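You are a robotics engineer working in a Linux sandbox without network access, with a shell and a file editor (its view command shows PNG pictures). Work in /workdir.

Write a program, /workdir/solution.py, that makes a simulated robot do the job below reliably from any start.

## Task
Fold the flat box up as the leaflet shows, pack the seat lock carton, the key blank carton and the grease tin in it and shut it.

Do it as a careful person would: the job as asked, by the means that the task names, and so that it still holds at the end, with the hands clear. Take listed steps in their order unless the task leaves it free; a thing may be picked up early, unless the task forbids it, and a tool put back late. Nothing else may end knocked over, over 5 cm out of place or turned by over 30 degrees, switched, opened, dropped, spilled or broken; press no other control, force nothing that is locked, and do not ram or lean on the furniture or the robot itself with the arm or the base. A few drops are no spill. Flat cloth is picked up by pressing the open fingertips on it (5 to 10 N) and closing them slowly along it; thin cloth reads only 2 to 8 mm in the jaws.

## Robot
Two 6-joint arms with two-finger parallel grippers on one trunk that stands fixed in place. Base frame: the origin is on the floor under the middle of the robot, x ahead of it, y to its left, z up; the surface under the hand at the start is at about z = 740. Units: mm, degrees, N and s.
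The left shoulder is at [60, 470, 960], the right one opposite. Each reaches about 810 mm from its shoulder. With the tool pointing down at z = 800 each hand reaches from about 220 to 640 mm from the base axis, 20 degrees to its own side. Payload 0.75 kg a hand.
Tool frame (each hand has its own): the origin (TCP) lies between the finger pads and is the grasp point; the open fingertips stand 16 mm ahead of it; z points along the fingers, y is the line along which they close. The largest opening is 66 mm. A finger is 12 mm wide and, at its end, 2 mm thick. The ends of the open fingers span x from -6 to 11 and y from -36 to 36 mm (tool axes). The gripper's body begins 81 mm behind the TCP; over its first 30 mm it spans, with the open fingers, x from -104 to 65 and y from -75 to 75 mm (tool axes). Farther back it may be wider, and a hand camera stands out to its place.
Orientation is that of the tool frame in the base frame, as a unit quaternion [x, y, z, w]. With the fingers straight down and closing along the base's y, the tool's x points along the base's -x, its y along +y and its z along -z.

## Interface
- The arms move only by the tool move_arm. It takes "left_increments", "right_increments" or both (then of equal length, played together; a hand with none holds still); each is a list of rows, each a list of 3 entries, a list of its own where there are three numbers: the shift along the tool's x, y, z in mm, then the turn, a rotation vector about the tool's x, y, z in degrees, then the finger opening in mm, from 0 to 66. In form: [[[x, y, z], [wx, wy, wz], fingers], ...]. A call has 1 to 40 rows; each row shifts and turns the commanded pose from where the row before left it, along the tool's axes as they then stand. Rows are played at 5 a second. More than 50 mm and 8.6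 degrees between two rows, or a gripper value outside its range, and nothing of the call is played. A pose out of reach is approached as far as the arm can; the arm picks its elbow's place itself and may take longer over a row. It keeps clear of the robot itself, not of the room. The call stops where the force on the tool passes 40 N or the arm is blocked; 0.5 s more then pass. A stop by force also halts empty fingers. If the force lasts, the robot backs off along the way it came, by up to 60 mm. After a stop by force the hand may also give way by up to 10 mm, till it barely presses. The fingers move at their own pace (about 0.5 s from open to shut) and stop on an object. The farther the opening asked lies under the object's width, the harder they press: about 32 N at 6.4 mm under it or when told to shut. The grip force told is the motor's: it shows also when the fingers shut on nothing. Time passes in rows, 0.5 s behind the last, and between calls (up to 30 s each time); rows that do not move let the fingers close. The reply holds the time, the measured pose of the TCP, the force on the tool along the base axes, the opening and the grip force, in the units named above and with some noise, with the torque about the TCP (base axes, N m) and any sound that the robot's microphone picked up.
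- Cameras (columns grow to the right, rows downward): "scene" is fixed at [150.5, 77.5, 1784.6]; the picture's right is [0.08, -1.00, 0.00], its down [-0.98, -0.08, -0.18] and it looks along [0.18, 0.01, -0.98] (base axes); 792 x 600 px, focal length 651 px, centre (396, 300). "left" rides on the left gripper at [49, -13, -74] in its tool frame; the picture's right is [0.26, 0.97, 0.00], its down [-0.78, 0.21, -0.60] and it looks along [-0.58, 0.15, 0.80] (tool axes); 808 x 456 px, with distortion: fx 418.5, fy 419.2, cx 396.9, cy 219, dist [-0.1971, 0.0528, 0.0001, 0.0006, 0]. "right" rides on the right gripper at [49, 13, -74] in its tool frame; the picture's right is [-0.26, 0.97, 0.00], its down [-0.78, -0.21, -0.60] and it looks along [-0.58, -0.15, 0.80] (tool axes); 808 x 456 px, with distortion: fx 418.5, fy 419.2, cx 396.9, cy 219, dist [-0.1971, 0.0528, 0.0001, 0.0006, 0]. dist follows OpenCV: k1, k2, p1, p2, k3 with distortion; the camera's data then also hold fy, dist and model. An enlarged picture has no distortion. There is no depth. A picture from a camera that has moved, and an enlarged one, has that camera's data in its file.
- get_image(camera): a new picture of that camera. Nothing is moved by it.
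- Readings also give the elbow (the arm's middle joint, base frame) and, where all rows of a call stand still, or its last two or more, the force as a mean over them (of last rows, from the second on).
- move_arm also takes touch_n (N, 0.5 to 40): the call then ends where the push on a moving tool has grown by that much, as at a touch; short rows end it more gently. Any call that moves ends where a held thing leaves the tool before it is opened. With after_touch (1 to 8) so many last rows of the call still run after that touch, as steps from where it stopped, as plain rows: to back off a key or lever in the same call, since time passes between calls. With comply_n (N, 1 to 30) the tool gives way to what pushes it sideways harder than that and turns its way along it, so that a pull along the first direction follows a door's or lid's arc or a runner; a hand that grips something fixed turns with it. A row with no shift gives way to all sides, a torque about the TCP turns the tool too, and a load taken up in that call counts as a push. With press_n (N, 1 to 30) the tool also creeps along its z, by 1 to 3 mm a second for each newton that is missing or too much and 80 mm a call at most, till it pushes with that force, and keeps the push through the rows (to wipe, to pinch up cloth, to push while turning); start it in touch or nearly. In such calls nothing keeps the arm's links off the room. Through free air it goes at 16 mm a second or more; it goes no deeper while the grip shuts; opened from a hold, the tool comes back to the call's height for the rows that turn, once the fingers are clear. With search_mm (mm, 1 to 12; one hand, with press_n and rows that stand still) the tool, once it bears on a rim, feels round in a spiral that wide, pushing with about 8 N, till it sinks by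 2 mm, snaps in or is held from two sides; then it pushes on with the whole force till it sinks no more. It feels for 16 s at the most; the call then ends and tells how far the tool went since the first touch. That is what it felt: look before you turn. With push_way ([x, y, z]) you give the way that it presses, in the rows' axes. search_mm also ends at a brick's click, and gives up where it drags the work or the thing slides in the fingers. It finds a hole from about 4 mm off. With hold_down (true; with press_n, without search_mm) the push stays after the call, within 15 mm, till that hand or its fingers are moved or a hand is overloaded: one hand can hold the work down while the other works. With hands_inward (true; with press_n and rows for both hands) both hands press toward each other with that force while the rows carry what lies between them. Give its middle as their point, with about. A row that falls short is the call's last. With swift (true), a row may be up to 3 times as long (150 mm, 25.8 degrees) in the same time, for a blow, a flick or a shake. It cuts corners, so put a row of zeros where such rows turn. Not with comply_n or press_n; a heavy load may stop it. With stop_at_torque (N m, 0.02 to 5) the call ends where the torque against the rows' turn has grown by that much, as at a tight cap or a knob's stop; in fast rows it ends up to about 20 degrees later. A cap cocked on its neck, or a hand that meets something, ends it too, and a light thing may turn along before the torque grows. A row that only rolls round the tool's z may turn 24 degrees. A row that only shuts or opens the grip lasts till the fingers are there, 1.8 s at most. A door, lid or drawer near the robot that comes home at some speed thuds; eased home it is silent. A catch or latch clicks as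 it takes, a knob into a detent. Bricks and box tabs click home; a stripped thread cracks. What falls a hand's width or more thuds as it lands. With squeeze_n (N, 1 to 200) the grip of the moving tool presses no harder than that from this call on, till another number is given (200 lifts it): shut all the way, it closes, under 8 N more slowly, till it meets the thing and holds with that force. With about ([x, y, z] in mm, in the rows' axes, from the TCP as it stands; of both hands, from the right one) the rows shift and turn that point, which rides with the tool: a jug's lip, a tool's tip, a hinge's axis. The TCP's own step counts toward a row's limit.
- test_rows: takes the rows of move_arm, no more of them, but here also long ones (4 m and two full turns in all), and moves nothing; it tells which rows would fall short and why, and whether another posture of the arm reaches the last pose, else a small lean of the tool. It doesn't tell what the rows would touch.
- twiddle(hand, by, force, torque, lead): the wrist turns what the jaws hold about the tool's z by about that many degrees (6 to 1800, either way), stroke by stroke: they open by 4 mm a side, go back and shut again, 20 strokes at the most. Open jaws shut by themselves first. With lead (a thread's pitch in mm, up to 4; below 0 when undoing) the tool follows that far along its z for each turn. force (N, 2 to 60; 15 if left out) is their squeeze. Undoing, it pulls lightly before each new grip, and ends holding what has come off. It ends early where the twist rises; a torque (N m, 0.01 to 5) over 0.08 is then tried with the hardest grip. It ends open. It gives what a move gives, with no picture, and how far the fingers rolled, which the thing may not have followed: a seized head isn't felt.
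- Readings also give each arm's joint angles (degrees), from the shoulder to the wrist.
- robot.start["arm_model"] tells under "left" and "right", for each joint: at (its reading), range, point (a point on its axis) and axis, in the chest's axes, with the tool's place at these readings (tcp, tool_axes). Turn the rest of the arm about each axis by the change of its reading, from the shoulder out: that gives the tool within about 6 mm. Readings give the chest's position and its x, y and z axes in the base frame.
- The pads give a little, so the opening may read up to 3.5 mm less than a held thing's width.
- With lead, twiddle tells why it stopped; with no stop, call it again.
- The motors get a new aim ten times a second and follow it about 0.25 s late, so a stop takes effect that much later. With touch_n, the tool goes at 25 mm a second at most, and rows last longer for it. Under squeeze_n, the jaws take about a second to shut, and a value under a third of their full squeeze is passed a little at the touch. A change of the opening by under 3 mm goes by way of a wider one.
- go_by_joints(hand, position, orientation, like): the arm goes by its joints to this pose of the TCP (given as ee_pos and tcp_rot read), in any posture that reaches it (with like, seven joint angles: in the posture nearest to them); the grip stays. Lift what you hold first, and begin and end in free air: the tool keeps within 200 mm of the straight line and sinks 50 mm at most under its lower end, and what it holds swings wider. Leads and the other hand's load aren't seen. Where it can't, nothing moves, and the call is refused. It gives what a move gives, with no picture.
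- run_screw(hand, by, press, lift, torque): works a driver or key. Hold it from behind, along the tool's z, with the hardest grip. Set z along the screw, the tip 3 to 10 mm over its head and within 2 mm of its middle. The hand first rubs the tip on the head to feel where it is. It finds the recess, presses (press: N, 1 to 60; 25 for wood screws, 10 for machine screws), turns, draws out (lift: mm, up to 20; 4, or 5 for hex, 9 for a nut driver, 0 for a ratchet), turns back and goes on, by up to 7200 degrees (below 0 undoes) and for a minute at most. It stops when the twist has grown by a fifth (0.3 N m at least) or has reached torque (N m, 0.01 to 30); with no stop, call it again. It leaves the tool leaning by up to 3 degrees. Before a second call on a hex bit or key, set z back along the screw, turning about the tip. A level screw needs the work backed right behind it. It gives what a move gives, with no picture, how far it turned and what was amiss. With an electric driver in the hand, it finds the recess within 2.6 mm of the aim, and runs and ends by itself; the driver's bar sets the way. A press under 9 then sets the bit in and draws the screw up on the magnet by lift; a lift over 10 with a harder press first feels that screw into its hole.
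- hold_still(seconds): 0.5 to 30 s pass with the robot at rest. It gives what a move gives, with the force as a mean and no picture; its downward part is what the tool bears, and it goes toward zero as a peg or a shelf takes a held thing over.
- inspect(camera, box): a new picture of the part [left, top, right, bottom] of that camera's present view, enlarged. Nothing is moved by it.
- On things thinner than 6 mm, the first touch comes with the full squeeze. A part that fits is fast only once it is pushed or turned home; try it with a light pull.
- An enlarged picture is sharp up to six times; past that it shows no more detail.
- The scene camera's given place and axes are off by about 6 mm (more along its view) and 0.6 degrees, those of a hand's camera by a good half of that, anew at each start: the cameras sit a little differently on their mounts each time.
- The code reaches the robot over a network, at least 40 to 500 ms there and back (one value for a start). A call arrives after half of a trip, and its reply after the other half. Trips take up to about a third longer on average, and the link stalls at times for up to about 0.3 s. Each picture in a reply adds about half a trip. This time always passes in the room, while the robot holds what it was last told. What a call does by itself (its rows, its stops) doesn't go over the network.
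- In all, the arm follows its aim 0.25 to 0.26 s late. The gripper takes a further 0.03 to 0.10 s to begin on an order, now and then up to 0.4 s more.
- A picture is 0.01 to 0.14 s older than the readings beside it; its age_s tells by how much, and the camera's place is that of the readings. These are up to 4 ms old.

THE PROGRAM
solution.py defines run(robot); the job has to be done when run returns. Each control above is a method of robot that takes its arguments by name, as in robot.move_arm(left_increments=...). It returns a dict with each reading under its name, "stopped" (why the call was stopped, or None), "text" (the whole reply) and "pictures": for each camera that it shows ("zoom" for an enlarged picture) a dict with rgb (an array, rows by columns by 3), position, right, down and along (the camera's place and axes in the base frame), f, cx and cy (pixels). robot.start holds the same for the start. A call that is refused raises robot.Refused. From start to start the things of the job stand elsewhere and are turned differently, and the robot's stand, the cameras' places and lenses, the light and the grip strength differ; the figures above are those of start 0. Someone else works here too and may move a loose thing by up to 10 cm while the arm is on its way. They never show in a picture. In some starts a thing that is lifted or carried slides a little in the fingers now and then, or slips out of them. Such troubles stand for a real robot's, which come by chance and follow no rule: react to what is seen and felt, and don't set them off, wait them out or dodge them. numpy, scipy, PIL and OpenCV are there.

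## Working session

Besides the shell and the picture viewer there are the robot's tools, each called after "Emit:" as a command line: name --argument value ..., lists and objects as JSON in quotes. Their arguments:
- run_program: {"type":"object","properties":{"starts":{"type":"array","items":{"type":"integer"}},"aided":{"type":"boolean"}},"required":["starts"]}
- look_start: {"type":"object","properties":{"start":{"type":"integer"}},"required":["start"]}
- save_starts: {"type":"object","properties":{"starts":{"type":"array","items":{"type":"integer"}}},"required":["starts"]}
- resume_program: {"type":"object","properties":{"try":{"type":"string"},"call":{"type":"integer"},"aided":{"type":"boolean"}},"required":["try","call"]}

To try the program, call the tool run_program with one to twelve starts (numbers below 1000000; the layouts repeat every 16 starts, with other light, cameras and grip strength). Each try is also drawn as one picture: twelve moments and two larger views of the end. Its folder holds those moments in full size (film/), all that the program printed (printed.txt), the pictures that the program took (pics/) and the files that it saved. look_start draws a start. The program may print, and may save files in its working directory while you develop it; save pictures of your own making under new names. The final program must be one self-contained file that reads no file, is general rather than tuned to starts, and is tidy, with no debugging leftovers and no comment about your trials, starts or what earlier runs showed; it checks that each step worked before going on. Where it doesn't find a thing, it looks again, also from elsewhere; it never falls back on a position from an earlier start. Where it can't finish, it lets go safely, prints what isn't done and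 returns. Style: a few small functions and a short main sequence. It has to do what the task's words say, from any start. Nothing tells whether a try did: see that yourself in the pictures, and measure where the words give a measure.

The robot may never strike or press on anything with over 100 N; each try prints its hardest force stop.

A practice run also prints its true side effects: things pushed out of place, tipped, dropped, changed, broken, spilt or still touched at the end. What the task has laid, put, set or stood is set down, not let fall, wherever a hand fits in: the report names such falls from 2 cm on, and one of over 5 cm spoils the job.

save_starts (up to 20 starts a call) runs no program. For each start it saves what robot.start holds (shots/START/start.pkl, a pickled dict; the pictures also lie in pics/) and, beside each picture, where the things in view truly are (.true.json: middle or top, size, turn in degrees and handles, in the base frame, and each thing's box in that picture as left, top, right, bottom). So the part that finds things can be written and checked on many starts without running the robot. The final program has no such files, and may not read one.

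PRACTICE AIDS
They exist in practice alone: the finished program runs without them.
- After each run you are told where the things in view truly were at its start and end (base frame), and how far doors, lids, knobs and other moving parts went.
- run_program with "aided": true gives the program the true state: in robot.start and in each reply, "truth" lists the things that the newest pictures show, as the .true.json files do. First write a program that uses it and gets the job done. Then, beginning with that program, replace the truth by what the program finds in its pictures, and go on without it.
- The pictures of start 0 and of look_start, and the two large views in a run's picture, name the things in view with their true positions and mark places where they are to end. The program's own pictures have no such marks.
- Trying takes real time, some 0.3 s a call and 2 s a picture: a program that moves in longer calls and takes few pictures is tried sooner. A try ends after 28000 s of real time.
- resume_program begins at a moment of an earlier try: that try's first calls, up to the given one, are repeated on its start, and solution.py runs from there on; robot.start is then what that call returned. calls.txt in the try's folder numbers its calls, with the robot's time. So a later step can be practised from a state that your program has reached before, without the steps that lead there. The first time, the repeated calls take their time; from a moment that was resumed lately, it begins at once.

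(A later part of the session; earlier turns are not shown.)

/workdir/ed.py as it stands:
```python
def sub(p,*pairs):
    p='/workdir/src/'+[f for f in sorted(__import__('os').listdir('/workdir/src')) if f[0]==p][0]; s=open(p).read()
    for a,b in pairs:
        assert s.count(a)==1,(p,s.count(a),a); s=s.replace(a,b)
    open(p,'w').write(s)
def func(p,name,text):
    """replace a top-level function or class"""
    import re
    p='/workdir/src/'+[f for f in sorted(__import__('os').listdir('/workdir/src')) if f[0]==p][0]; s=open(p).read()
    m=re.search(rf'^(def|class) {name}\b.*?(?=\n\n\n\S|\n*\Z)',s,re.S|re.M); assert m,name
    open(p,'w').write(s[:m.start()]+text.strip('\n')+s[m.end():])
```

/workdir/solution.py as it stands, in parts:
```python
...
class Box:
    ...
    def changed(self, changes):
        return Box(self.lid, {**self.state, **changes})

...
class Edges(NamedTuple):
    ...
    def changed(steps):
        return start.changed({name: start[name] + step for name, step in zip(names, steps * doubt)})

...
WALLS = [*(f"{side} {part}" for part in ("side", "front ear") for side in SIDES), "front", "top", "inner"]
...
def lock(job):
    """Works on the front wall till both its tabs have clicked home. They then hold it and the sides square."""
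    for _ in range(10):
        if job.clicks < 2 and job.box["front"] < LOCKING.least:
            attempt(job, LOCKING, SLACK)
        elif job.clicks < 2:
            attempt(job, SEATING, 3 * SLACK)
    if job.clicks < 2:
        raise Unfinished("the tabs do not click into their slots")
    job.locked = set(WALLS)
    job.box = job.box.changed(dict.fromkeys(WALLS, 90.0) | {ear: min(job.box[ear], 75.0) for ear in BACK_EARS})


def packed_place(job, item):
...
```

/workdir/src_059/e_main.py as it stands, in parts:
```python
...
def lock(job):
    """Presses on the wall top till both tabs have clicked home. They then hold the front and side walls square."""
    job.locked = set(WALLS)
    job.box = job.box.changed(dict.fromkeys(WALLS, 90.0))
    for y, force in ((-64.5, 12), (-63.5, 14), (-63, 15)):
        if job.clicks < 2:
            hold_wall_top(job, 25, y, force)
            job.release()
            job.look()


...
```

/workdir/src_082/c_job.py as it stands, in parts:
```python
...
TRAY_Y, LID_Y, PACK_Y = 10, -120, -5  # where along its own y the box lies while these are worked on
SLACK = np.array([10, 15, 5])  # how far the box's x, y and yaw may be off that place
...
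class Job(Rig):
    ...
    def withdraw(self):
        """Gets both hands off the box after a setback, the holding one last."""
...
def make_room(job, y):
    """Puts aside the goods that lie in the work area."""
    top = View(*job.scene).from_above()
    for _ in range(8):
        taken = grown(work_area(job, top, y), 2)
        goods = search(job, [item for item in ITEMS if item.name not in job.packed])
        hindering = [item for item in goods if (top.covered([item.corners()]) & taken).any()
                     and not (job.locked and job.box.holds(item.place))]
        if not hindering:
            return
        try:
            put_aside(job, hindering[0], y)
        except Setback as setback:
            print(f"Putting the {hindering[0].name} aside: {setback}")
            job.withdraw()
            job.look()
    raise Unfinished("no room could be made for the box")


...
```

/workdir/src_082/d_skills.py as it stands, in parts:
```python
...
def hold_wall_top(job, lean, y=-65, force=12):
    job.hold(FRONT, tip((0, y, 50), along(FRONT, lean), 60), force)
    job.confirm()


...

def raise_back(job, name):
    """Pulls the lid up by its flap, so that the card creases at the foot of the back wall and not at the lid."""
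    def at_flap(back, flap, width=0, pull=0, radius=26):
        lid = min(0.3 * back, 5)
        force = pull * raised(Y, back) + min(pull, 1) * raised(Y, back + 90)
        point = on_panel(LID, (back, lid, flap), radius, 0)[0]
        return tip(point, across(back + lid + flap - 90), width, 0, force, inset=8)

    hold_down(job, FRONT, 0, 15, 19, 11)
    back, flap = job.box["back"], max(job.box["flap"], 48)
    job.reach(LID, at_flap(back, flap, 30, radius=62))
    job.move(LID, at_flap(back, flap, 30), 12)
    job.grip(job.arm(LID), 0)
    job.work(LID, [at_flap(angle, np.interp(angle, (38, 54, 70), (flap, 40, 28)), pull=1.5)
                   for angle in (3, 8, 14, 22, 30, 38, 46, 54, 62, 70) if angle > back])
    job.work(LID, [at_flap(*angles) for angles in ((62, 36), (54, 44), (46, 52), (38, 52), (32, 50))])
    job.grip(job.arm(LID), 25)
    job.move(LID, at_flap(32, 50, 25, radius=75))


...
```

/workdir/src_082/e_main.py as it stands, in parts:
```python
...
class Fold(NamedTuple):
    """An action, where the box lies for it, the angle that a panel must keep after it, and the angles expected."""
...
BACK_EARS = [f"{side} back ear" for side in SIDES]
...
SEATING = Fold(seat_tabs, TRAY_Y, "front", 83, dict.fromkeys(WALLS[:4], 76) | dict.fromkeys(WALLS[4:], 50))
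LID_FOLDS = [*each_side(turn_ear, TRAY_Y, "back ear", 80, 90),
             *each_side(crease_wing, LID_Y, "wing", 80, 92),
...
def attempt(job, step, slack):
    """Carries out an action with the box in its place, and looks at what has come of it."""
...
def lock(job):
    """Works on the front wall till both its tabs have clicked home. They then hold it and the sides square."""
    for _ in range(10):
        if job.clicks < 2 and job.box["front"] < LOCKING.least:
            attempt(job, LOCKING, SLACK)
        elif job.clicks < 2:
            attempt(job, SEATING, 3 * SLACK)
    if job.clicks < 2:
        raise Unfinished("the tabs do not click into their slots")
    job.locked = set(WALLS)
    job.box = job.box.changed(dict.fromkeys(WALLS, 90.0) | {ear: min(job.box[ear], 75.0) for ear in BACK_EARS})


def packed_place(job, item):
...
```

```bash
cd /workdir; cat > e.py <<'EOF'
from ed import *
sub('d',('''def raise_back(job, name):''','''def level_top(job, name):
    """Presses the wall top level with the flat ends of both fingers, which sinks the tabs fully into their slots."""
    hold_wall_top(job, 0, -63, 17)


def raise_back(job, name):'''))
sub('e',('''LID_FOLDS = [''','''LEVELLING = Fold(level_top, TRAY_Y, "top", 90, {})
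LID_FOLDS = ['''),
('''for ear in BACK_EARS})
''','''for ear in BACK_EARS})
    attempt(job, LEVELLING, 3 * SLACK)
'''),
('''        job.withdraw()
        missing''','''        with suppress(Setback, robot.Refused):
            job.withdraw()
        missing'''))
sub('a',('import re\n','import re\nfrom contextlib import suppress\n'))
EOF
PYTHONPATH=. python3 e.py; grep -A12 "raise_front" runs/083_start135/log.txt | cut -c1-150; grep -A12 "raise_front" runs/083_start108/log.txt | cut -c1-150
```

```text
== 269 raise_front front
  bring 269
  look 274 hold (385,7,3.3) err(5.9,1.3,0.1) top51 FS63 FFE70 FBE87/90 NS71 NFE73 NBE89
  look 288  (387,8,4.2) err(5.4,0.8,-0.2) front47 top42 FS64 FFE70 FBE87/91 NS67 NFE73 NBE89
  bring 288
  look 297 hold (387,8,3.9) err(5.6,1.0,0.0) front40 top42 FS92 FFE88/86 FBE89 NS90 NFE86 NBE94/90
  NOTE 302 stopped in row 3 (right hand): the held thing left the tool; the commanded pose is now the measured one
  NOTE 305 stopped in row 2 (right hand): the held thing left the tool; the commanded pose is now the measured one
  NOTE 307 stopped in row 2 (right hand): the held thing left the tool; the commanded pose is now the measured one
  NOTE 314 heard: click, click
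  look 327  (391,12,6.7) err(5.7,1.3,-0.0) front90 top81/77 inner98/92 FS92 FFE90/79 FBE87/91 NS92/96 NFE90 NBE89
== 327 turn_ear far back ear
  bring 327
== 209 raise_front front
  bring 209
  look 214 hold (399,11,0.3) err(0.6,-1.2,-0.2) top54 FS65 FFE72 FBE88 NS72 NFE73/77 NBE90
  look 226  (404,15,3.3) err(0.4,-1.2,-0.2) front47 top50 FBE88 NFE74/77 NBE90
  bring 226
  room 226
  look 232  (404,15,3.3) err(0.5,-1.2,-0.2) front47 top50 FBE88 NFE74/77 NBE90/87
  drag 232 [404.5  13.8] 3 left
  look 242  (391,8,0.0) err(0.2,-1.3,-0.1) front44 top50 FBE88 NFE74/77 NBE90/87
  look 251 hold (391,8,-0.0) err(0.9,-1.0,0.0) front41 top50 FS92 FFE88/85 FBE89/93 NS88 NFE84 NBE95/87
  NOTE 263 heard: click, click
  look 272  (394,15,2.1) err(0.9,-1.4,-0.1) front89/93 top83/94 inner96 FBE88/95 NFE90/87 NBE90/87
== 272 turn_ear far back ear
```

```bash
cd /workdir; ./build dev resume=083_start108:226 stop=crease_wing
```

```text
resume 083_start108 (226, 'bring') 434.8
```

Emit:
resume_program --try "083_start108" --call 226 --aided true

```text
start 108: the program ran to its end; ended at 553 s after 75 calls; force stops 0; side effects: none; picture: runs/084_start108/film.png
truly, at the start (base frame, mm): flat box middle [467.0, -64.0, 741.0], turned 9.0 degrees; seat lock carton middle [446.0, -380.0, 751.0], turned -7.0 degrees; flat box inside top [467.0, -62.0, 743.0], turned 9.0 degrees; key blank carton middle [333.0, -281.0, 749.0], turned 53.0 degrees; grease tin middle [630.0, 241.0, 750.0], turned 174.0 degrees; flat box inner wall middle [490.0, -208.0, 741.0], turned to 0.0 degrees (shut 90.0, open 0.0); flat box left back ear middle [349.0, 11.0, 741.0], turned to 0.0 degrees (shut 90.0, open 0.0); flat box left lid wing middle [346.0, 103.0, 741.0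], turned to 0.0 degrees (shut 90.0, open 0.0); flat box wall top middle [486.0, -182.0, 741.0], turned to -0.0 degrees (shut 90.0, open 0.0); flat box left front ear middle [378.0, -174.0, 741.0], turned to -0.0 degrees (shut 90.0, open 0.0); flat box left side middle [364.0, -80.0, 741.0], turned to -0.0 degrees (shut 90.0, open 0.0); flat box front wall middle [482.0, -155.0, 741.0], turned to -0.0 degrees (shut 90.0, open 0.0); flat box back wall middle [453.0, 28.0, 741.0], turned to -0.0 degrees (shut 90.0, open 0.0); flat box lid middle [439.0, 115.0, 741.0], turned to -0.0 degrees (shut 90.0, open 0.0); flat box right front ear middle [586.0, -141.0, 741.0], turned to -0.0 degrees (shut 90.0, open 0.0); flat box lid flap middle [427.0, 196.0, 741.0], turned to 0.0 degrees (shut 90.0, open 0.0)
truly, at the end (base frame, mm): flat box middle [390.0, 11.0, 742.0], turned 0.0 degrees; seat lock carton middle [446.0, -380.0, 751.0], turned -7.0 degrees; flat box inside top [390.0, 13.0, 743.0], turned 0.0 degrees; key blank carton middle [524.0, -288.0, 749.0], turned 0.0 degrees; grease tin middle [630.0, 241.0, 750.0], turned 174.0 degrees; flat box lid flap middle [390.0, 275.0, 741.0], turned to 0.0 degrees (shut 90.0, open 0.0); flat box left lid wing middle [295.0, 195.0, 742.0], turned to 0.8 degrees (shut 90.0, open 0.0); flat box lid middle [390.0, 192.0, 742.0], turned to 0.0 degrees (shut 90.0, open 0.0); flat box left back ear middle [335.0, 75.0, 765.0], turned to 94.0 degrees (shut 90.0, open 0.0); flat box right lid wing middle [485.0, 195.0, 742.0], turned to 0.3 degrees (shut 90.0, open 0.0); flat box back wall middle [390.0, 104.0, 742.0], turned to -0.0 degrees (shut 90.0, open 0.0); flat box wall top middle [390.0, -55.0, 789.0], turned to 90.1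 degrees (shut 90.0, open 0.0); flat box left front ear middle [338.0, -54.0, 765.0], turned to 89.6 degrees (shut 90.0, open 0.0); flat box front wall middle [390.0, -58.0, 765.0], turned to 89.4 degrees (shut 90.0, open 0.0); flat box inner wall middle [390.0, -51.0, 765.0], turned to 89.0 degrees (shut 90.0, open 0.0); flat box right back ear middle [445.0, 78.0, 764.0], turned to 87.9 degrees (shut 90.0, open 0.0)
truly, parts that move: flat box inner wall turns from 90 (shut) to 0 (open) degrees: 0 at the start, -0.1 to 107.1 on the way, 89 at the end; flat box left back ear turns from 90 (shut) to 0 (open) degrees: 0 at the start, -8.1 to 172 on the way, 94 at the end; flat box left lid wing turns from 90 (shut) to 0 (open) degrees: 0 at the start, 0 to 0.9 on the way, 0.8 at the end; flat box wall top turns from 90 (shut) to 0 (open) degrees: -0 at the start, -0 to 108.9 on the way, 90.1 at the end; flat box left front ear turns from 90 (shut) to 0 (open) degrees: -0 at the start, -8.1 to 141.8 on the way, 89.6 at the end; flat box left side turns from 90 (shut) to 0 (open) degrees: -0 at the start, -0 to 139.5 on the way, 89.2 at the end; flat box front wall turns from 90 (shut) to 0 (open) degrees: -0 at the start, -0 to 96.9 on the way, 89.4 at the end; flat box back wall turns from 90 (shut) to 0 (open) degrees: -0 at the start, -0.2 to 0.8 on the way, -0 at the end
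301 Not done (dev stop): the seat lock carton is not packed, the key blank carton is not packed, the grease tin is not packed, the lid is not shut
BRIEF 301 cpu6 551.5 drag clicks2:90+89 NBE=94/94 SETBACK@301 | (390,11,0.0) err(0.7,-1.1,-0.1) front89 top90 inner89 FBE88/92 NFE90 NBE94
```

```bash
cd /workdir; cat > e.py <<'EOF'
from ed import *
sub('e',('''    job.box = job.box.changed(dict.fromkeys(WALLS, 90.0) | {ear: min(job.box[ear], 75.0) for ear in BACK_EARS})
    attempt(job, LEVELLING, 3 * SLACK)
''','''    job.box = job.box.changed(dict.fromkeys(WALLS, 90.0))
    attempt(job, LEVELLING, 3 * SLACK)
    job.box = job.box.changed({ear: min(job.box[ear], 75.0) for ear in BACK_EARS})  # they were leant on: fold again
'''))
EOF
PYTHONPATH=. python3 e.py; cp -r src src_085; ./build final; python3 -c "import solution"; awk 'length>120' solution.py | wc -l; wc -l solution.py; grep -n "open(\|pickle\|truth" solution.py; cp solution.py final_085.py
```

```text
0
1666 solution.py
```

Emit:
run_program --starts '[200,201,202,203,204,205,206,207,208,209,210,211]'

```text
start 200: the program ran to its end; ended at 1019 s after 603 calls; force stops 0; side effects: none; picture: runs/085_start200/film.png
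truly, at the start (base frame, mm): flat box middle [412.0, -1.0, 741.0], turned 19.0 degrees; seat lock carton middle [446.0, -297.0, 751.0], turned -119.0 degrees; flat box inside top [411.0, 0.0, 743.0], turned 19.0 degrees; key blank carton middle [338.0, -325.0, 749.0], turned 176.0 degrees; grease tin middle [439.0, 394.0, 750.0], turned -37.0 degrees; flat box left front ear middle [344.0, -126.0, 741.0], turned to -0.0 degrees (shut 90.0, open 0.0); flat box back wall middle [381.0, 86.0, 741.0], turned to -0.0 degrees (shut 90.0, open 0.0); flat box lid middle [352.0, 169.0, 741.0], turned to 0.0 degrees (shut 90.0, open 0.0); flat box left lid wing middle [261.0, 140.0, 741.0], turned to 0.0 degrees (shut 90.0, open 0.0); flat box left back ear middle [282.0, 51.0, 741.0], turned to 0.0 degrees (shut 90.0, open 0.0); flat box inner wall middle [460.0, -139.0, 741.0], turned to 0.0 degrees (shut 90.0, open 0.0); flat box wall top middle [451.0, -114.0, 741.0], turned to -0.0 degrees (shut 90.0, open 0.0); flat box front wall middle [442.0, -89.0, 741.0], turned to -0.0 degrees (shut 90.0, open 0.0); flat box lid flap middle [324.0, 247.0, 741.0], turned to 0.0 degrees (shut 90.0, open 0.0); flat box right lid wing middle [440.0, 203.0, 741.0], turned to 0.0 degrees (shut 90.0, open 0.0); flat box right back ear middle [480.0, 120.0, 741.0], turned to 0.0 degrees (shut 90.0, open 0.0)
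truly, at the end (base frame, mm): flat box middle [391.0, -121.0, 741.0], turned 1.0 degrees; flat box inside top [391.0, -119.0, 743.0], turned 1.0 degrees; flat box wall top middle [393.0, -187.0, 789.0], turned to 90.5 degrees (shut 90.0, open 0.0)
truly, parts that move: flat box left front ear turns from 90 (shut) to 0 (open) degrees: -0 at the start, -6.9 to 143.4 on the way, 89.6 at the end; flat box back wall turns from 90 (shut) to 0 (open) degrees: -0 at the start, -0.6 to 90.6 on the way, 87.6 at the end; flat box lid turns from 90 (shut) to 0 (open) degrees: 0 at the start, -0.8 to 93.2 on the way, 93.2 at the end; flat box left lid wing turns from 90 (shut) to 0 (open) degrees: 0 at the start, 0 to 172 on the way, 90.7 at the end; flat box left back ear turns from 90 (shut) to 0 (open) degrees: 0 at the start, -6.9 to 172 on the way, 91.1 at the end; flat box inner wall turns from 90 (shut) to 0 (open) degrees: 0 at the start, -0.9 to 110.2 on the way, 88.7 at the end; flat box wall top turns from 90 (shut) to 0 (open) degrees: -0 at the start, -0 to 108.2 on the way, 90.5 at the end; flat box front wall turns from 90 (shut) to 0 (open) degrees: -0 at the start, -0 to 93.7 on the way, 89.4 at the end
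Putting the seat lock carton aside: missed the seat lock carton
The box is folded, packed and shut.

start 201: the program ran to its end; ended at 1187 s after 618 calls; force stops 0; side effects: none; picture: runs/085_start201/film.png
truly, at the start (base frame, mm): flat box middle [440.0, -122.0, 741.0], turned 13.0 degrees; seat lock carton middle [590.0, -270.0, 751.0], turned -80.0 degrees; flat box inside top [440.0, -121.0, 743.0], turned 13.0 degrees; key blank carton middle [385.0, -378.0, 749.0], turned -115.0 degrees; grease tin middle [398.0, 342.0, 750.0], turned -51.0 degrees; flat box left lid wing middle [307.0, 35.0, 741.0], turned to 0.0 degrees (shut 90.0, open 0.0); flat box lid middle [400.0, 54.0, 741.0], turned to -0.0 degrees (shut 90.0, open 0.0); flat box left back ear middle [317.0, -56.0, 741.0], turned to 0.0 degrees (shut 90.0, open 0.0); flat box back wall middle [419.0, -32.0, 741.0], turned to -0.0 degrees (shut 90.0, open 0.0); flat box lid flap middle [382.0, 134.0, 741.0], turned to 0.0 degrees (shut 90.0, open 0.0); flat box left front ear middle [358.0, -238.0, 741.0], turned to -0.0 degrees (shut 90.0, open 0.0); flat box left side middle [337.0, -145.0, 741.0], turned to -0.0 degrees (shut 90.0, open 0.0); flat box right lid wing middle [492.0, 77.0, 741.0], turned to 0.0 degrees (shut 90.0, open 0.0); flat box front wall middle [460.0, -213.0, 741.0], turned to -0.0 degrees (shut 90.0, open 0.0); flat box wall top middle [466.0, -239.0, 741.0], turned to -0.0 degrees (shut 90.0, open 0.0); flat box inner wall middle [472.0, -265.0, 741.0], turned to 0.0 degrees (shut 90.0, open 0.0)
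truly, at the end (base frame, mm): flat box middle [386.0, -120.0, 741.0], turned 1.0 degrees; flat box inside top [386.0, -118.0, 743.0], turned 1.0 degrees; flat box wall top middle [387.0, -186.0, 789.0], turned to 90.5 degrees (shut 90.0, open 0.0)
truly, parts that move: flat box left lid wing turns from 90 (shut) to 0 (open) degrees: 0 at the start, 0 to 172 on the way, 91.6 at the end; flat box lid turns from 90 (shut) to 0 (open) degrees: -0 at the start, -0.7 to 92.4 on the way, 92.4 at the end; flat box left back ear turns from 90 (shut) to 0 (open) degrees: 0 at the start, -9.6 to 172 on the way, 90.5 at the end; flat box back wall turns from 90 (shut) to 0 (open) degrees: -0 at the start, -0.6 to 90.6 on the way, 87.4 at the end; flat box lid flap turns from 90 (shut) to 0 (open) degrees: 0 at the start, 0 to 118.6 on the way, 87.1 at the end; flat box left front ear turns from 90 (shut) to 0 (open) degrees: -0 at the start, -9.6 to 143.9 on the way, 89.6 at the end; flat box left side turns from 90 (shut) to 0 (open) degrees: -0 at the start, -0 to 140.2 on the way, 89.6 at the end; flat box right lid wing turns from 90 (shut) to 0 (open) degrees: 0 at the start, 0 to 172 on the way, 90.9 at the end
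Packing: missed the seat lock carton
  return _methods._mean(a, axis=axis, dtype=dtype,
  ret = um.true_divide(
Packing: there is no place for the grease tin
The box is folded, packed and shut.

start 202: the program ran to its end; ended at 1016 s after 551 calls; force stops 0; side effects: none; picture: runs/085_start202/film.png
truly, at the start (base frame, mm): flat box middle [403.0, 30.0, 741.0], turned -173.0 degrees; seat lock carton middle [513.0, -291.0, 751.0], turned 165.0 degrees; flat box inside top [403.0, 28.0, 743.0], turned -173.0 degrees; key blank carton middle [325.0, -299.0, 749.0], turned -148.0 degrees; grease tin middle [362.0, 345.0, 750.0], turned -97.0 degrees; flat box right lid wing middle [331.0, -163.0, 741.0], turned to 0.0 degrees (shut 90.0, open 0.0); flat box lid flap middle [434.0, -231.0, 741.0], turned to 0.0 degrees (shut 90.0, open 0.0); flat box lid middle [425.0, -149.0, 741.0], turned to -0.0 degrees (shut 90.0, open 0.0); flat box right front ear middle [287.0, 111.0, 741.0], turned to -0.0 degrees (shut 90.0, open 0.0); flat box right back ear middle [310.0, -74.0, 741.0], turned to 0.0 degrees (shut 90.0, open 0.0); flat box back wall middle [414.0, -62.0, 741.0], turned to -0.0 degrees (shut 90.0, open 0.0); flat box right side middle [298.0, 17.0, 741.0], turned to 0.0 degrees (shut 90.0, open 0.0); flat box left lid wing middle [519.0, -141.0, 741.0], turned to 0.0 degrees (shut 90.0, open 0.0); flat box front wall middle [392.0, 122.0, 741.0], turned to -0.0 degrees (shut 90.0, open 0.0); flat box wall top middle [389.0, 149.0, 741.0], turned to -0.0 degrees (shut 90.0, open 0.0); flat box inner wall middle [385.0, 175.0, 741.0], turned to 0.0 degrees (shut 90.0, open 0.0)
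truly, at the end (base frame, mm): flat box middle [380.0, 119.0, 741.0], turned 179.0 degrees; flat box inside top [380.0, 118.0, 743.0], turned 179.0 degrees
truly, parts that move: flat box right lid wing turns from 90 (shut) to 0 (open) degrees: 0 at the start, 0 to 172 on the way, 91.1 at the end; flat box lid flap turns from 90 (shut) to 0 (open) degrees: 0 at the start, 0 to 130.6 on the way, 87.3 at the end; flat box lid turns from 90 (shut) to 0 (open) degrees: -0 at the start, -0.8 to 92.4 on the way, 92.2 at the end; flat box right front ear turns from 90 (shut) to 0 (open) degrees: -0 at the start, -6 to 142.7 on the way, 89.6 at the end; flat box right back ear turns from 90 (shut) to 0 (open) degrees: 0 at the start, -6 to 172 on the way, 89.7 at the end; flat box back wall turns from 90 (shut) to 0 (open) degrees: -0 at the start, -0.6 to 90.6 on the way, 87.3 at the end; flat box right side turns from 90 (shut) to 0 (open) degrees: 0 at the start, 0 to 138.2 on the way, 89.5 at the end; flat box left lid wing turns from 90 (shut) to 0 (open) degrees: 0 at the start, 0 to 172 on the way, 91.3 at the end
The box is folded, packed and shut.

start 203: the program ran to its end; ended at 959 s after 566 calls; force stops 1, the hardest at 40 N; side effects: none; picture: runs/085_start203/film.png
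truly, at the start (base frame, mm): flat box middle [363.0, -42.0, 741.0], turned -4.0 degrees; seat lock carton middle [333.0, -263.0, 751.0], turned 119.0 degrees; flat box inside top [363.0, -40.0, 743.0], turned -4.0 degrees; key blank carton middle [495.0, -399.0, 749.0], turned 104.0 degrees; grease tin middle [576.0, 225.0, 750.0], turned -76.0 degrees; flat box back wall middle [370.0, 50.0, 741.0], turned to -0.0 degrees (shut 90.0, open 0.0); flat box lid middle [376.0, 138.0, 741.0], turned to -0.0 degrees (shut 90.0, open 0.0); flat box left back ear middle [265.0, 57.0, 741.0], turned to 0.0 degrees (shut 90.0, open 0.0); flat box left lid wing middle [282.0, 147.0, 741.0], turned to 0.0 degrees (shut 90.0, open 0.0); flat box inner wall middle [353.0, -188.0, 741.0], turned to 0.0 degrees (shut 90.0, open 0.0); flat box wall top middle [355.0, -161.0, 741.0], turned to -0.0 degrees (shut 90.0, open 0.0); flat box right back ear middle [474.0, 42.0, 741.0], turned to 0.0 degrees (shut 90.0, open 0.0); flat box left side middle [258.0, -34.0, 741.0], turned to -0.0 degrees (shut 90.0, open 0.0); flat box right lid wing middle [471.0, 134.0, 741.0], turned to 0.0 degrees (shut 90.0, open 0.0); flat box lid flap middle [382.0, 220.0, 741.0], turned to 0.0 degrees (shut 90.0, open 0.0); flat box right front ear middle [461.0, -144.0, 741.0], turned to -0.0 degrees (shut 90.0, open 0.0)
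truly, at the end (base frame, mm): flat box middle [385.0, -124.0, 741.0], turned 0.0 degrees; flat box inside top [385.0, -123.0, 743.0], turned 0.0 degrees; flat box wall top middle [385.0, -190.0, 789.0], turned to 89.1 degrees (shut 90.0, open 0.0)
truly, parts that move: flat box back wall turns from 90 (shut) to 0 (open) degrees: -0 at the start, -0.7 to 90.6 on the way, 87.4 at the end; flat box lid turns from 90 (shut) to 0 (open) degrees: -0 at the start, -0.5 to 93.1 on the way, 93.1 at the end; flat box left back ear turns from 90 (shut) to 0 (open) degrees: 0 at the start, -7 to 172 on the way, 90.3 at the end; flat box left lid wing turns from 90 (shut) to 0 (open) degrees: 0 at the start, 0 to 172 on the way, 90.6 at the end; flat box inner wall turns from 90 (shut) to 0 (open) degrees: 0 at the start, 0 to 110.6 on the way, 90 at the end; flat box wall top turns from 90 (shut) to 0 (open) degrees: -0 at the start, -0 to 104.9 on the way, 89.1 at the end; flat box right back ear turns from 90 (shut) to 0 (open) degrees: 0 at the start, -0.1 to 172 on the way, 90.3 at the end; flat box left side turns from 90 (shut) to 0 (open) degrees: -0 at the start, -0 to 138.7 on the way, 89.5 at the end
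Folding the front: stopped in row 21 (right hand): the force on the tool passed its limit at 40 N (the readings are from after the stop); the commanded pose is now the measured one
The box is folded, packed and shut.

start 204: the program ran to its end; ended at 974 s after 539 calls; force stops 0; side effects: none; picture: runs/085_start204/film.png
truly, at the start (base frame, mm): flat box middle [467.0, -63.0, 741.0], turned 9.0 degrees; seat lock carton middle [446.0, -380.0, 751.0], turned -7.0 degrees; flat box inside top [467.0, -62.0, 743.0], turned 9.0 degrees; key blank carton middle [333.0, -281.0, 749.0], turned 53.0 degrees; grease tin middle [630.0, 242.0, 750.0], turned 174.0 degrees; flat box left front ear middle [378.0, -173.0, 741.0], turned to -0.0 degrees (shut 90.0, open 0.0); flat box inner wall middle [490.0, -208.0, 741.0], turned to 0.0 degrees (shut 90.0, open 0.0); flat box wall top middle [486.0, -182.0, 741.0], turned to -0.0 degrees (shut 90.0, open 0.0); flat box left side middle [364.0, -80.0, 741.0], turned to -0.0 degrees (shut 90.0, open 0.0); flat box front wall middle [482.0, -155.0, 741.0], turned to -0.0 degrees (shut 90.0, open 0.0); flat box left lid wing middle [345.0, 103.0, 741.0], turned to 0.0 degrees (shut 90.0, open 0.0); flat box left back ear middle [349.0, 11.0, 741.0], turned to 0.0 degrees (shut 90.0, open 0.0); flat box lid middle [439.0, 115.0, 741.0], turned to -0.0 degrees (shut 90.0, open 0.0); flat box back wall middle [453.0, 28.0, 741.0], turned to -0.0 degrees (shut 90.0, open 0.0); flat box lid flap middle [427.0, 197.0, 741.0], turned to 0.0 degrees (shut 90.0, open 0.0); flat box right front ear middle [586.0, -141.0, 741.0], turned to -0.0 degrees (shut 90.0, open 0.0)
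truly, at the end (base frame, mm): flat box middle [388.0, -123.0, 741.0], turned 1.0 degrees; flat box inside top [388.0, -121.0, 743.0], turned 1.0 degrees; flat box wall top middle [389.0, -189.0, 789.0], turned to 89.8 degrees (shut 90.0, open 0.0)
truly, parts that move: flat box left front ear turns from 90 (shut) to 0 (open) degrees: -0 at the start, -6.5 to 141.7 on the way, 89.6 at the end; flat box inner wall turns from 90 (shut) to 0 (open) degrees: 0 at the start, -0.4 to 107.3 on the way, 89.4 at the end; flat box wall top turns from 90 (shut) to 0 (open) degrees: -0 at the start, -0 to 108.3 on the way, 89.8 at the end; flat box left side turns from 90 (shut) to 0 (open) degrees: -0 at the start, -0 to 138.3 on the way, 89.5 at the end; flat box front wall turns from 90 (shut) to 0 (open) degrees: -0 at the start, -0 to 97.3 on the way, 89.4 at the end; flat box left lid wing turns from 90 (shut) to 0 (open) degrees: 0 at the start, 0 to 172 on the way, 91 at the end; flat box left back ear turns from 90 (shut) to 0 (open) degrees: 0 at the start, -6.5 to 172 on the way, 89.6 at the end; flat box lid turns from 90 (shut) to 0 (open) degrees: -0 at the start, -0.6 to 92.4 on the way, 91.7 at the end
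The box is folded, packed and shut.

start 205: the program ran to its end; ended at 1042 s after 573 calls; force stops 0; side effects: none; picture: runs/085_start205/film.png
truly, at the start (base frame, mm): flat box middle [487.0, -47.0, 741.0], turned 11.0 degrees; seat lock carton middle [595.0, -293.0, 751.0], turned -62.0 degrees; flat box inside top [487.0, -45.0, 743.0], turned 11.0 degrees; key blank carton middle [479.0, -297.0, 749.0], turned -114.0 degrees; grease tin middle [583.0, 252.0, 750.0], turned 55.0 degrees; flat box left lid wing middle [359.0, 115.0, 741.0], turned to 0.0 degrees (shut 90.0, open 0.0); flat box left back ear middle [366.0, 24.0, 741.0], turned to 0.0 degrees (shut 90.0, open 0.0); flat box lid middle [453.0, 130.0, 741.0], turned to -0.0 degrees (shut 90.0, open 0.0); flat box back wall middle [469.0, 44.0, 741.0], turned to -0.0 degrees (shut 90.0, open 0.0); flat box left side middle [384.0, -67.0, 741.0], turned to -0.0 degrees (shut 90.0, open 0.0); flat box lid flap middle [437.0, 212.0, 741.0], turned to 0.0 degrees (shut 90.0, open 0.0); flat box right lid wing middle [545.0, 151.0, 741.0], turned to 0.0 degrees (shut 90.0, open 0.0); flat box left front ear middle [402.0, -160.0, 741.0], turned to -0.0 degrees (shut 90.0, open 0.0); flat box right back ear middle [572.0, 63.0, 741.0], turned to 0.0 degrees (shut 90.0, open 0.0); flat box inner wall middle [514.0, -190.0, 741.0], turned to 0.0 degrees (shut 90.0, open 0.0); flat box wall top middle [509.0, -164.0, 741.0], turned to -0.0 degrees (shut 90.0, open 0.0)
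truly, at the end (base frame, mm): flat box middle [385.0, -121.0, 741.0], turned 0.0 degrees; flat box inside top [385.0, -119.0, 743.0], turned 0.0 degrees; flat box wall top middle [385.0, -187.0, 788.0], turned to 91.3 degrees (shut 90.0, open 0.0)
truly, parts that move: flat box left lid wing turns from 90 (shut) to 0 (open) degrees: 0 at the start, 0 to 172 on the way, 91.5 at the end; flat box left back ear turns from 90 (shut) to 0 (open) degrees: 0 at the start, -6.9 to 172 on the way, 89.4 at the end; flat box lid turns from 90 (shut) to 0 (open) degrees: -0 at the start, -0.8 to 93.4 on the way, 93.4 at the end; flat box back wall turns from 90 (shut) to 0 (open) degrees: -0 at the start, -0.7 to 90.6 on the way, 87.4 at the end; flat box left side turns from 90 (shut) to 0 (open) degrees: -0 at the start, -0.1 to 138.6 on the way, 89.6 at the end; flat box lid flap turns from 90 (shut) to 0 (open) degrees: 0 at the start, 0 to 113.7 on the way, 86.2 at the end; flat box right lid wing turns from 90 (shut) to 0 (open) degrees: 0 at the start, 0 to 172 on the way, 91.9 at the end; flat box left front ear turns from 90 (shut) to 0 (open) degrees: -0 at the start, -6.9 to 142.8 on the way, 89.6 at the end
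The box is folded, packed and shut.

start 206: the program ran to its end; ended at 1139 s after 613 calls; force stops 0; side effects: none; picture: runs/085_start206/film.png
truly, at the start (base frame, mm): flat box middle [391.0, 48.0, 741.0], turned 150.0 degrees; seat lock carton middle [327.0, -332.0, 751.0], turned -78.0 degrees; flat box inside top [390.0, 47.0, 743.0], turned 150.0 degrees; key blank carton middle [519.0, -115.0, 749.0], turned -72.0 degrees; grease tin middle [518.0, 287.0, 750.0], turned -100.0 degrees; flat box right side middle [300.0, 101.0, 741.0], turned to 0.0 degrees (shut 90.0, open 0.0); flat box right front ear middle [348.0, 183.0, 741.0], turned to -0.0 degrees (shut 90.0, open 0.0); flat box front wall middle [437.0, 128.0, 741.0], turned to -0.0 degrees (shut 90.0, open 0.0); flat box right back ear middle [253.0, 22.0, 741.0], turned to 0.0 degrees (shut 90.0, open 0.0); flat box wall top middle [451.0, 152.0, 741.0], turned to -0.0 degrees (shut 90.0, open 0.0); flat box back wall middle [344.0, -32.0, 741.0], turned to -0.0 degrees (shut 90.0, open 0.0); flat box inner wall middle [464.0, 174.0, 741.0], turned to 0.0 degrees (shut 90.0, open 0.0); flat box left lid wing middle [380.0, -158.0, 741.0], turned to 0.0 degrees (shut 90.0, open 0.0); flat box left side middle [481.0, -5.0, 741.0], turned to -0.0 degrees (shut 90.0, open 0.0); flat box lid flap middle [258.0, -179.0, 741.0], turned to 0.0 degrees (shut 90.0, open 0.0); flat box left front ear middle [529.0, 77.0, 741.0], turned to -0.0 degrees (shut 90.0, open 0.0)
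truly, at the end (base frame, mm): flat box middle [384.0, 125.0, 741.0], turned -179.0 degrees; flat box inside top [384.0, 123.0, 743.0], turned -179.0 degrees; flat box wall top middle [383.0, 191.0, 788.0], turned to 91.1 degrees (shut 90.0, open 0.0)
truly, parts that move: flat box right side turns from 90 (shut) to 0 (open) degrees: 0 at the start, 0 to 135.7 on the way, 89.5 at the end; flat box right front ear turns from 90 (shut) to 0 (open) degrees: -0 at the start, -2 to 142.6 on the way, 89.6 at the end; flat box front wall turns from 90 (shut) to 0 (open) degrees: -0 at the start, -0 to 99.2 on the way, 89.4 at the end; flat box right back ear turns from 90 (shut) to 0 (open) degrees: 0 at the start, -2 to 172 on the way, 89.7 at the end; flat box wall top turns from 90 (shut) to 0 (open) degrees: -0 at the start, -0 to 111.7 on the way, 91.1 at the end; flat box back wall turns from 90 (shut) to 0 (open) degrees: -0 at the start, -0.7 to 90.5 on the way, 90.1 at the end; flat box inner wall turns from 90 (shut) to 0 (open) degrees: 0 at the start, 0 to 110.3 on the way, 88 at the end; flat box left lid wing turns from 90 (shut) to 0 (open) degrees: 0 at the start, 0 to 172 on the way, 91.1 at the end
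Packing: stopped in row 9 (right hand): the held thing left the tool; the commanded pose is now the measured one
The box is folded, packed and shut.

start 207: the program ran to its end; ended at 289 s after 150 calls; force stops 0; side effects: none; picture: runs/085_start207/film.png
truly, at the start (base frame, mm): flat box middle [404.0, 43.0, 741.0], turned 9.0 degrees; seat lock carton middle [365.0, -289.0, 751.0], turned -85.0 degrees; flat box inside top [404.0, 44.0, 743.0], turned 9.0 degrees; key blank carton middle [642.0, -293.0, 749.0], turned 166.0 degrees; grease tin middle [339.0, 400.0, 750.0], turned 98.0 degrees; flat box back wall middle [391.0, 135.0, 741.0], turned to -0.0 degrees (shut 90.0, open 0.0); flat box lid middle [377.0, 221.0, 741.0], turned to -0.0 degrees (shut 90.0, open 0.0); flat box left back ear middle [287.0, 118.0, 741.0], turned to 0.0 degrees (shut 90.0, open 0.0); flat box right back ear middle [494.0, 150.0, 741.0], turned to 0.0 degrees (shut 90.0, open 0.0); flat box left lid wing middle [283.0, 210.0, 741.0], turned to 0.0 degrees (shut 90.0, open 0.0); flat box right lid wing middle [470.0, 238.0, 741.0], turned to 0.0 degrees (shut 90.0, open 0.0); flat box left side middle [300.0, 27.0, 741.0], turned to 0.0 degrees (shut 90.0, open 0.0); flat box right side middle [508.0, 59.0, 741.0], turned to -0.0 degrees (shut 90.0, open 0.0); flat box lid flap middle [365.0, 303.0, 741.0], turned to 0.0 degrees (shut 90.0, open 0.0); flat box front wall middle [418.0, -49.0, 741.0], turned to -0.0 degrees (shut 90.0, open 0.0); flat box inner wall middle [426.0, -102.0, 741.0], turned to 0.0 degrees (shut 90.0, open 0.0)
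truly, at the end (base frame, mm): flat box middle [404.0, 43.0, 741.0], turned 9.0 degrees; seat lock carton middle [365.0, -289.0, 751.0], turned -85.0 degrees; flat box inside top [404.0, 44.0, 743.0], turned 9.0 degrees; key blank carton middle [642.0, -293.0, 749.0], turned 166.0 degrees; grease tin middle [339.0, 400.0, 750.0], turned 98.0 degrees; flat box lid flap middle [365.0, 303.0, 741.0], turned to 0.0 degrees (shut 90.0, open 0.0)
truly, parts that move: flat box back wall turns from 90 (shut) to 0 (open) degrees: -0 at the start, -0 to -0 on the way, -0 at the end; flat box lid turns from 90 (shut) to 0 (open) degrees: -0 at the start, -0 to -0 on the way, -0 at the end; flat box left back ear turns from 90 (shut) to 0 (open) degrees: 0 at the start, 0 to 0 on the way, 0 at the end; flat box right back ear turns from 90 (shut) to 0 (open) degrees: 0 at the start, 0 to 0 on the way, 0 at the end; flat box left lid wing turns from 90 (shut) to 0 (open) degrees: 0 at the start, 0 to 0 on the way, 0 at the end; flat box right lid wing turns from 90 (shut) to 0 (open) degrees: 0 at the start, 0 to 0 on the way, 0 at the end; flat box left side turns from 90 (shut) to 0 (open) degrees: 0 at the start, 0 to 0 on the way, 0 at the end; flat box right side turns from 90 (shut) to 0 (open) degrees: -0 at the start, -0 to -0 on the way, -0 at the end
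Not done (the arms could not be calibrated): the box is not folded, the seat lock carton is not packed, the key blank carton is not packed, the grease tin is not packed, the lid is not shut

start 208: the program ran to its end; ended at 976 s after 567 calls; force stops 0; side effects: none; picture: runs/085_start208/film.png
truly, at the start (base frame, mm): flat box middle [374.0, 86.0, 741.0], turned 9.0 degrees; seat lock carton middle [328.0, -274.0, 751.0], turned -96.0 degrees; flat box inside top [374.0, 88.0, 743.0], turned 9.0 degrees; key blank carton middle [487.0, -122.0, 749.0], turned 166.0 degrees; grease tin middle [358.0, 450.0, 750.0], turned -23.0 degrees; flat box inner wall middle [397.0, -58.0, 741.0], turned to 0.0 degrees (shut 90.0, open 0.0); flat box wall top middle [393.0, -32.0, 741.0], turned to -0.0 degrees (shut 90.0, open 0.0); flat box left front ear middle [285.0, -24.0, 741.0], turned to -0.0 degrees (shut 90.0, open 0.0); flat box front wall middle [389.0, -5.0, 741.0], turned to -0.0 degrees (shut 90.0, open 0.0); flat box lid middle [345.0, 264.0, 741.0], turned to 0.0 degrees (shut 90.0, open 0.0); flat box back wall middle [359.0, 178.0, 741.0], turned to -0.0 degrees (shut 90.0, open 0.0); flat box left lid wing middle [251.0, 252.0, 741.0], turned to 0.0 degrees (shut 90.0, open 0.0); flat box right lid wing middle [438.0, 282.0, 741.0], turned to 0.0 degrees (shut 90.0, open 0.0); flat box left side middle [270.0, 70.0, 741.0], turned to -0.0 degrees (shut 90.0, open 0.0); flat box lid flap middle [332.0, 346.0, 741.0], turned to 0.0 degrees (shut 90.0, open 0.0); flat box left back ear middle [256.0, 161.0, 741.0], turned to 0.0 degrees (shut 90.0, open 0.0)
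truly, at the end (base frame, mm): flat box middle [389.0, -117.0, 741.0], turned 1.0 degrees
truly, parts that move: flat box inner wall turns from 90 (shut) to 0 (open) degrees: 0 at the start, 0 to 99.1 on the way, 89.2 at the end; flat box wall top turns from 90 (shut) to 0 (open) degrees: -0 at the start, -0.2 to 111.3 on the way, 90 at the end; flat box left front ear turns from 90 (shut) to 0 (open) degrees: -0 at the start, -8.9 to 139.8 on the way, 89.6 at the end; flat box front wall turns from 90 (shut) to 0 (open) degrees: -0 at the start, -0 to 98.9 on the way, 89.4 at the end; flat box lid turns from 90 (shut) to 0 (open) degrees: 0 at the start, -0.4 to 93.2 on the way, 93.2 at the end; flat box back wall turns from 90 (shut) to 0 (open) degrees: -0 at the start, -0.4 to 90.6 on the way, 87.4 at the end; flat box left lid wing turns from 90 (shut) to 0 (open) degrees: 0 at the start, 0 to 172 on the way, 90.6 at the end; flat box right lid wing turns from 90 (shut) to 0 (open) degrees: 0 at the start, 0 to 172 on the way, 89.9 at the end
The box is folded, packed and shut.

start 209: the program ran to its end; ended at 928 s after 482 calls; force stops 0; side effects: none; picture: runs/085_start209/film.png
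truly, at the start (base frame, mm): flat box middle [426.0, -125.0, 741.0], turned 18.0 degrees; seat lock carton middle [430.0, -390.0, 751.0], turned 62.0 degrees; flat box inside top [425.0, -124.0, 743.0], turned 18.0 degrees; key blank carton middle [536.0, -360.0, 749.0], turned 70.0 degrees; grease tin middle [473.0, 241.0, 750.0], turned -93.0 degrees; flat box left lid wing middle [280.0, 21.0, 741.0], turned to 0.0 degrees (shut 90.0, open 0.0); flat box lid middle [371.0, 46.0, 741.0], turned to -0.0 degrees (shut 90.0, open 0.0); flat box left back ear middle [298.0, -69.0, 741.0], turned to 0.0 degrees (shut 90.0, open 0.0); flat box lid flap middle [346.0, 125.0, 741.0], turned to 0.0 degrees (shut 90.0, open 0.0); flat box back wall middle [398.0, -37.0, 741.0], turned to -0.0 degrees (shut 90.0, open 0.0); flat box right lid wing middle [461.0, 78.0, 741.0], turned to 0.0 degrees (shut 90.0, open 0.0); flat box left side middle [326.0, -157.0, 741.0], turned to 0.0 degrees (shut 90.0, open 0.0); flat box inner wall middle [470.0, -265.0, 741.0], turned to 0.0 degrees (shut 90.0, open 0.0); flat box right back ear middle [498.0, -6.0, 741.0], turned to 0.0 degrees (shut 90.0, open 0.0); flat box left front ear middle [354.0, -248.0, 741.0], turned to -0.0 degrees (shut 90.0, open 0.0); flat box wall top middle [462.0, -239.0, 741.0], turned to -0.0 degrees (shut 90.0, open 0.0)
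truly, at the end (base frame, mm): flat box middle [386.0, -3.0, 741.0], turned 0.0 degrees; seat lock carton middle [332.0, 33.0, 780.0], turned -176.0 degrees; flat box inside top [386.0, -1.0, 743.0], turned 0.0 degrees; key blank carton middle [536.0, -360.0, 749.0], turned 70.0 degrees; grease tin middle [510.0, 306.0, 750.0], turned -93.0 degrees; flat box left lid wing middle [308.0, 162.0, 805.0], turned to 91.8 degrees (shut 90.0, open 0.0); flat box lid flap middle [384.0, 230.0, 833.0], turned to 49.4 degrees (shut 90.0, open 0.0); flat box lid middle [385.0, 167.0, 788.0], turned to -0.0 degrees (shut 90.0, open 0.0); flat box wall top middle [387.0, -69.0, 789.0], turned to 89.6 degrees (shut 90.0, open 0.0); flat box left front ear middle [334.0, -69.0, 765.0], turned to 89.6 degrees (shut 90.0, open 0.0); flat box left back ear middle [330.0, 61.0, 765.0], turned to 92.7 degrees (shut 90.0, open 0.0); flat box right lid wing middle [461.0, 163.0, 805.0], turned to 91.3 degrees (shut 90.0, open 0.0); flat box front wall middle [387.0, -72.0, 765.0], turned to 89.4 degrees (shut 90.0, open 0.0); flat box inner wall middle [387.0, -65.0, 765.0], turned to 89.5 degrees (shut 90.0, open 0.0); flat box left side middle [304.0, -4.0, 765.0], turned to 89.2 degrees (shut 90.0, open 0.0); flat box back wall middle [385.0, 88.0, 751.0], turned to 24.8 degrees (shut 90.0, open 0.0)
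truly, parts that move: flat box left lid wing turns from 90 (shut) to 0 (open) degrees: 0 at the start, 0 to 172 on the way, 91.8 at the end; flat box lid turns from 90 (shut) to 0 (open) degrees: -0 at the start, -0.7 to 3.2 on the way, -0 at the end; flat box left back ear turns from 90 (shut) to 0 (open) degrees: 0 at the start, -11.1 to 172 on the way, 92.7 at the end; flat box lid flap turns from 90 (shut) to 0 (open) degrees: 0 at the start, 0 to 104.8 on the way, 49.4 at the end; flat box back wall turns from 90 (shut) to 0 (open) degrees: -0 at the start, -0.6 to 68 on the way, 24.8 at the end; flat box right lid wing turns from 90 (shut) to 0 (open) degrees: 0 at the start, 0 to 172 on the way, 91.3 at the end; flat box left side turns from 90 (shut) to 0 (open) degrees: 0 at the start, 0 to 140.9 on the way, 89.2 at the end; flat box inner wall turns from 90 (shut) to 0 (open) degrees: 0 at the start, 0 to 110.2 on the way, 89.5 at the end
Not done (the seat lock carton cannot be found): the key blank carton is not packed, the grease tin is not packed, the lid is not shut

start 210: the program ran to its end; ended at 1053 s after 574 calls; force stops 0; side effects: none; picture: runs/085_start210/film.png
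truly, at the start (base frame, mm): flat box middle [489.0, -12.0, 741.0], turned -8.0 degrees; seat lock carton middle [318.0, -81.0, 751.0], turned -90.0 degrees; flat box inside top [489.0, -10.0, 743.0], turned -8.0 degrees; key blank carton middle [385.0, -316.0, 749.0], turned -42.0 degrees; grease tin middle [425.0, 429.0, 750.0], turned -164.0 degrees; flat box left back ear middle [397.0, 94.0, 741.0], turned to 0.0 degrees (shut 90.0, open 0.0); flat box left lid wing middle [420.0, 183.0, 741.0], turned to 0.0 degrees (shut 90.0, open 0.0); flat box left side middle [385.0, 2.0, 741.0], turned to -0.0 degrees (shut 90.0, open 0.0); flat box back wall middle [501.0, 80.0, 741.0], turned to -0.0 degrees (shut 90.0, open 0.0); flat box lid middle [513.0, 167.0, 741.0], turned to -0.0 degrees (shut 90.0, open 0.0); flat box left front ear middle [372.0, -92.0, 741.0], turned to -0.0 degrees (shut 90.0, open 0.0); flat box lid flap middle [524.0, 249.0, 741.0], turned to 0.0 degrees (shut 90.0, open 0.0); flat box wall top middle [473.0, -130.0, 741.0], turned to -0.0 degrees (shut 90.0, open 0.0); flat box inner wall middle [469.0, -157.0, 741.0], turned to 0.0 degrees (shut 90.0, open 0.0); flat box front wall middle [476.0, -104.0, 741.0], turned to -0.0 degrees (shut 90.0, open 0.0); flat box right lid wing middle [607.0, 157.0, 741.0], turned to 0.0 degrees (shut 90.0, open 0.0)
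truly, at the end (base frame, mm): flat box middle [387.0, -122.0, 741.0], turned 0.0 degrees; flat box inside top [387.0, -120.0, 743.0], turned 0.0 degrees; flat box wall top middle [388.0, -188.0, 788.0], turned to 91.7 degrees (shut 90.0, open 0.0)
truly, parts that move: flat box left back ear turns from 90 (shut) to 0 (open) degrees: 0 at the start, -7.3 to 172 on the way, 89.4 at the end; flat box left lid wing turns from 90 (shut) to 0 (open) degrees: 0 at the start, 0 to 172 on the way, 90.5 at the end; flat box left side turns from 90 (shut) to 0 (open) degrees: -0 at the start, -0.1 to 139.1 on the way, 89.7 at the end; flat box back wall turns from 90 (shut) to 0 (open) degrees: -0 at the start, -0.6 to 90.6 on the way, 87.7 at the end; flat box lid turns from 90 (shut) to 0 (open) degrees: -0 at the start, -0.5 to 95.1 on the way, 95.1 at the end; flat box left front ear turns from 90 (shut) to 0 (open) degrees: -0 at the start, -7.3 to 143.5 on the way, 89.6 at the end; flat box lid flap turns from 90 (shut) to 0 (open) degrees: 0 at the start, 0 to 106.9 on the way, 84.5 at the end; flat box wall top turns from 90 (shut) to 0 (open) degrees: -0 at the start, -0 to 107.9 on the way, 91.7 at the end
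The box is folded, packed and shut.

start 211: the program ran to its end; ended at 1076 s after 590 calls; force stops 0; side effects: none; picture: runs/085_start211/film.png
truly, at the start (base frame, mm): flat box middle [321.0, -175.0, 741.0], turned 22.0 degrees; seat lock carton middle [345.0, -441.0, 751.0], turned -65.0 degrees; flat box inside top [321.0, -173.0, 743.0], turned 22.0 degrees; key blank carton middle [498.0, -306.0, 749.0], turned -10.0 degrees; grease tin middle [380.0, 153.0, 750.0], turned -76.0 degrees; flat box lid middle [253.0, -8.0, 741.0], turned to -0.0 degrees (shut 90.0, open 0.0); flat box back wall middle [286.0, -89.0, 741.0], turned to -0.0 degrees (shut 90.0, open 0.0); flat box right lid wing middle [340.0, 31.0, 741.0], turned to 0.0 degrees (shut 90.0, open 0.0); flat box right back ear middle [384.0, -49.0, 741.0], turned to 0.0 degrees (shut 90.0, open 0.0); flat box lid flap middle [222.0, 69.0, 741.0], turned to 0.0 degrees (shut 90.0, open 0.0); flat box left lid wing middle [164.0, -41.0, 741.0], turned to 0.0 degrees (shut 90.0, open 0.0); flat box left back ear middle [189.0, -129.0, 741.0], turned to 0.0 degrees (shut 90.0, open 0.0); flat box right side middle [419.0, -135.0, 741.0], turned to -0.0 degrees (shut 90.0, open 0.0); flat box left side middle [224.0, -214.0, 741.0], turned to -0.0 degrees (shut 90.0, open 0.0); flat box front wall middle [356.0, -260.0, 741.0], turned to -0.0 degrees (shut 90.0, open 0.0); flat box left front ear middle [260.0, -302.0, 741.0], turned to -0.0 degrees (shut 90.0, open 0.0)
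truly, at the end (base frame, mm): flat box middle [388.0, -121.0, 741.0], turned 1.0 degrees; flat box inside top [388.0, -119.0, 743.0], turned 1.0 degrees; flat box wall top middle [390.0, -187.0, 788.0], turned to 91.4 degrees (shut 90.0, open 0.0)
truly, parts that move: flat box lid turns from 90 (shut) to 0 (open) degrees: -0 at the start, -0.7 to 92.5 on the way, 92.5 at the end; flat box back wall turns from 90 (shut) to 0 (open) degrees: -0 at the start, -0.6 to 90.6 on the way, 87.3 at the end; flat box right lid wing turns from 90 (shut) to 0 (open) degrees: 0 at the start, 0 to 172 on the way, 91.3 at the end; flat box right back ear turns from 90 (shut) to 0 (open) degrees: 0 at the start, -2.1 to 172 on the way, 89.7 at the end; flat box lid flap turns from 90 (shut) to 0 (open) degrees: 0 at the start, 0 to 121.2 on the way, 87.1 at the end; flat box left lid wing turns from 90 (shut) to 0 (open) degrees: 0 at the start, 0 to 172 on the way, 91.8 at the end; flat box left back ear turns from 90 (shut) to 0 (open) degrees: 0 at the start, -5.1 to 172 on the way, 89.9 at the end; flat box right side turns from 90 (shut) to 0 (open) degrees: -0 at the start, -0 to 135.9 on the way, 89.5 at the end
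Packing: missed the grease tin
The box is folded, packed and shut.
```

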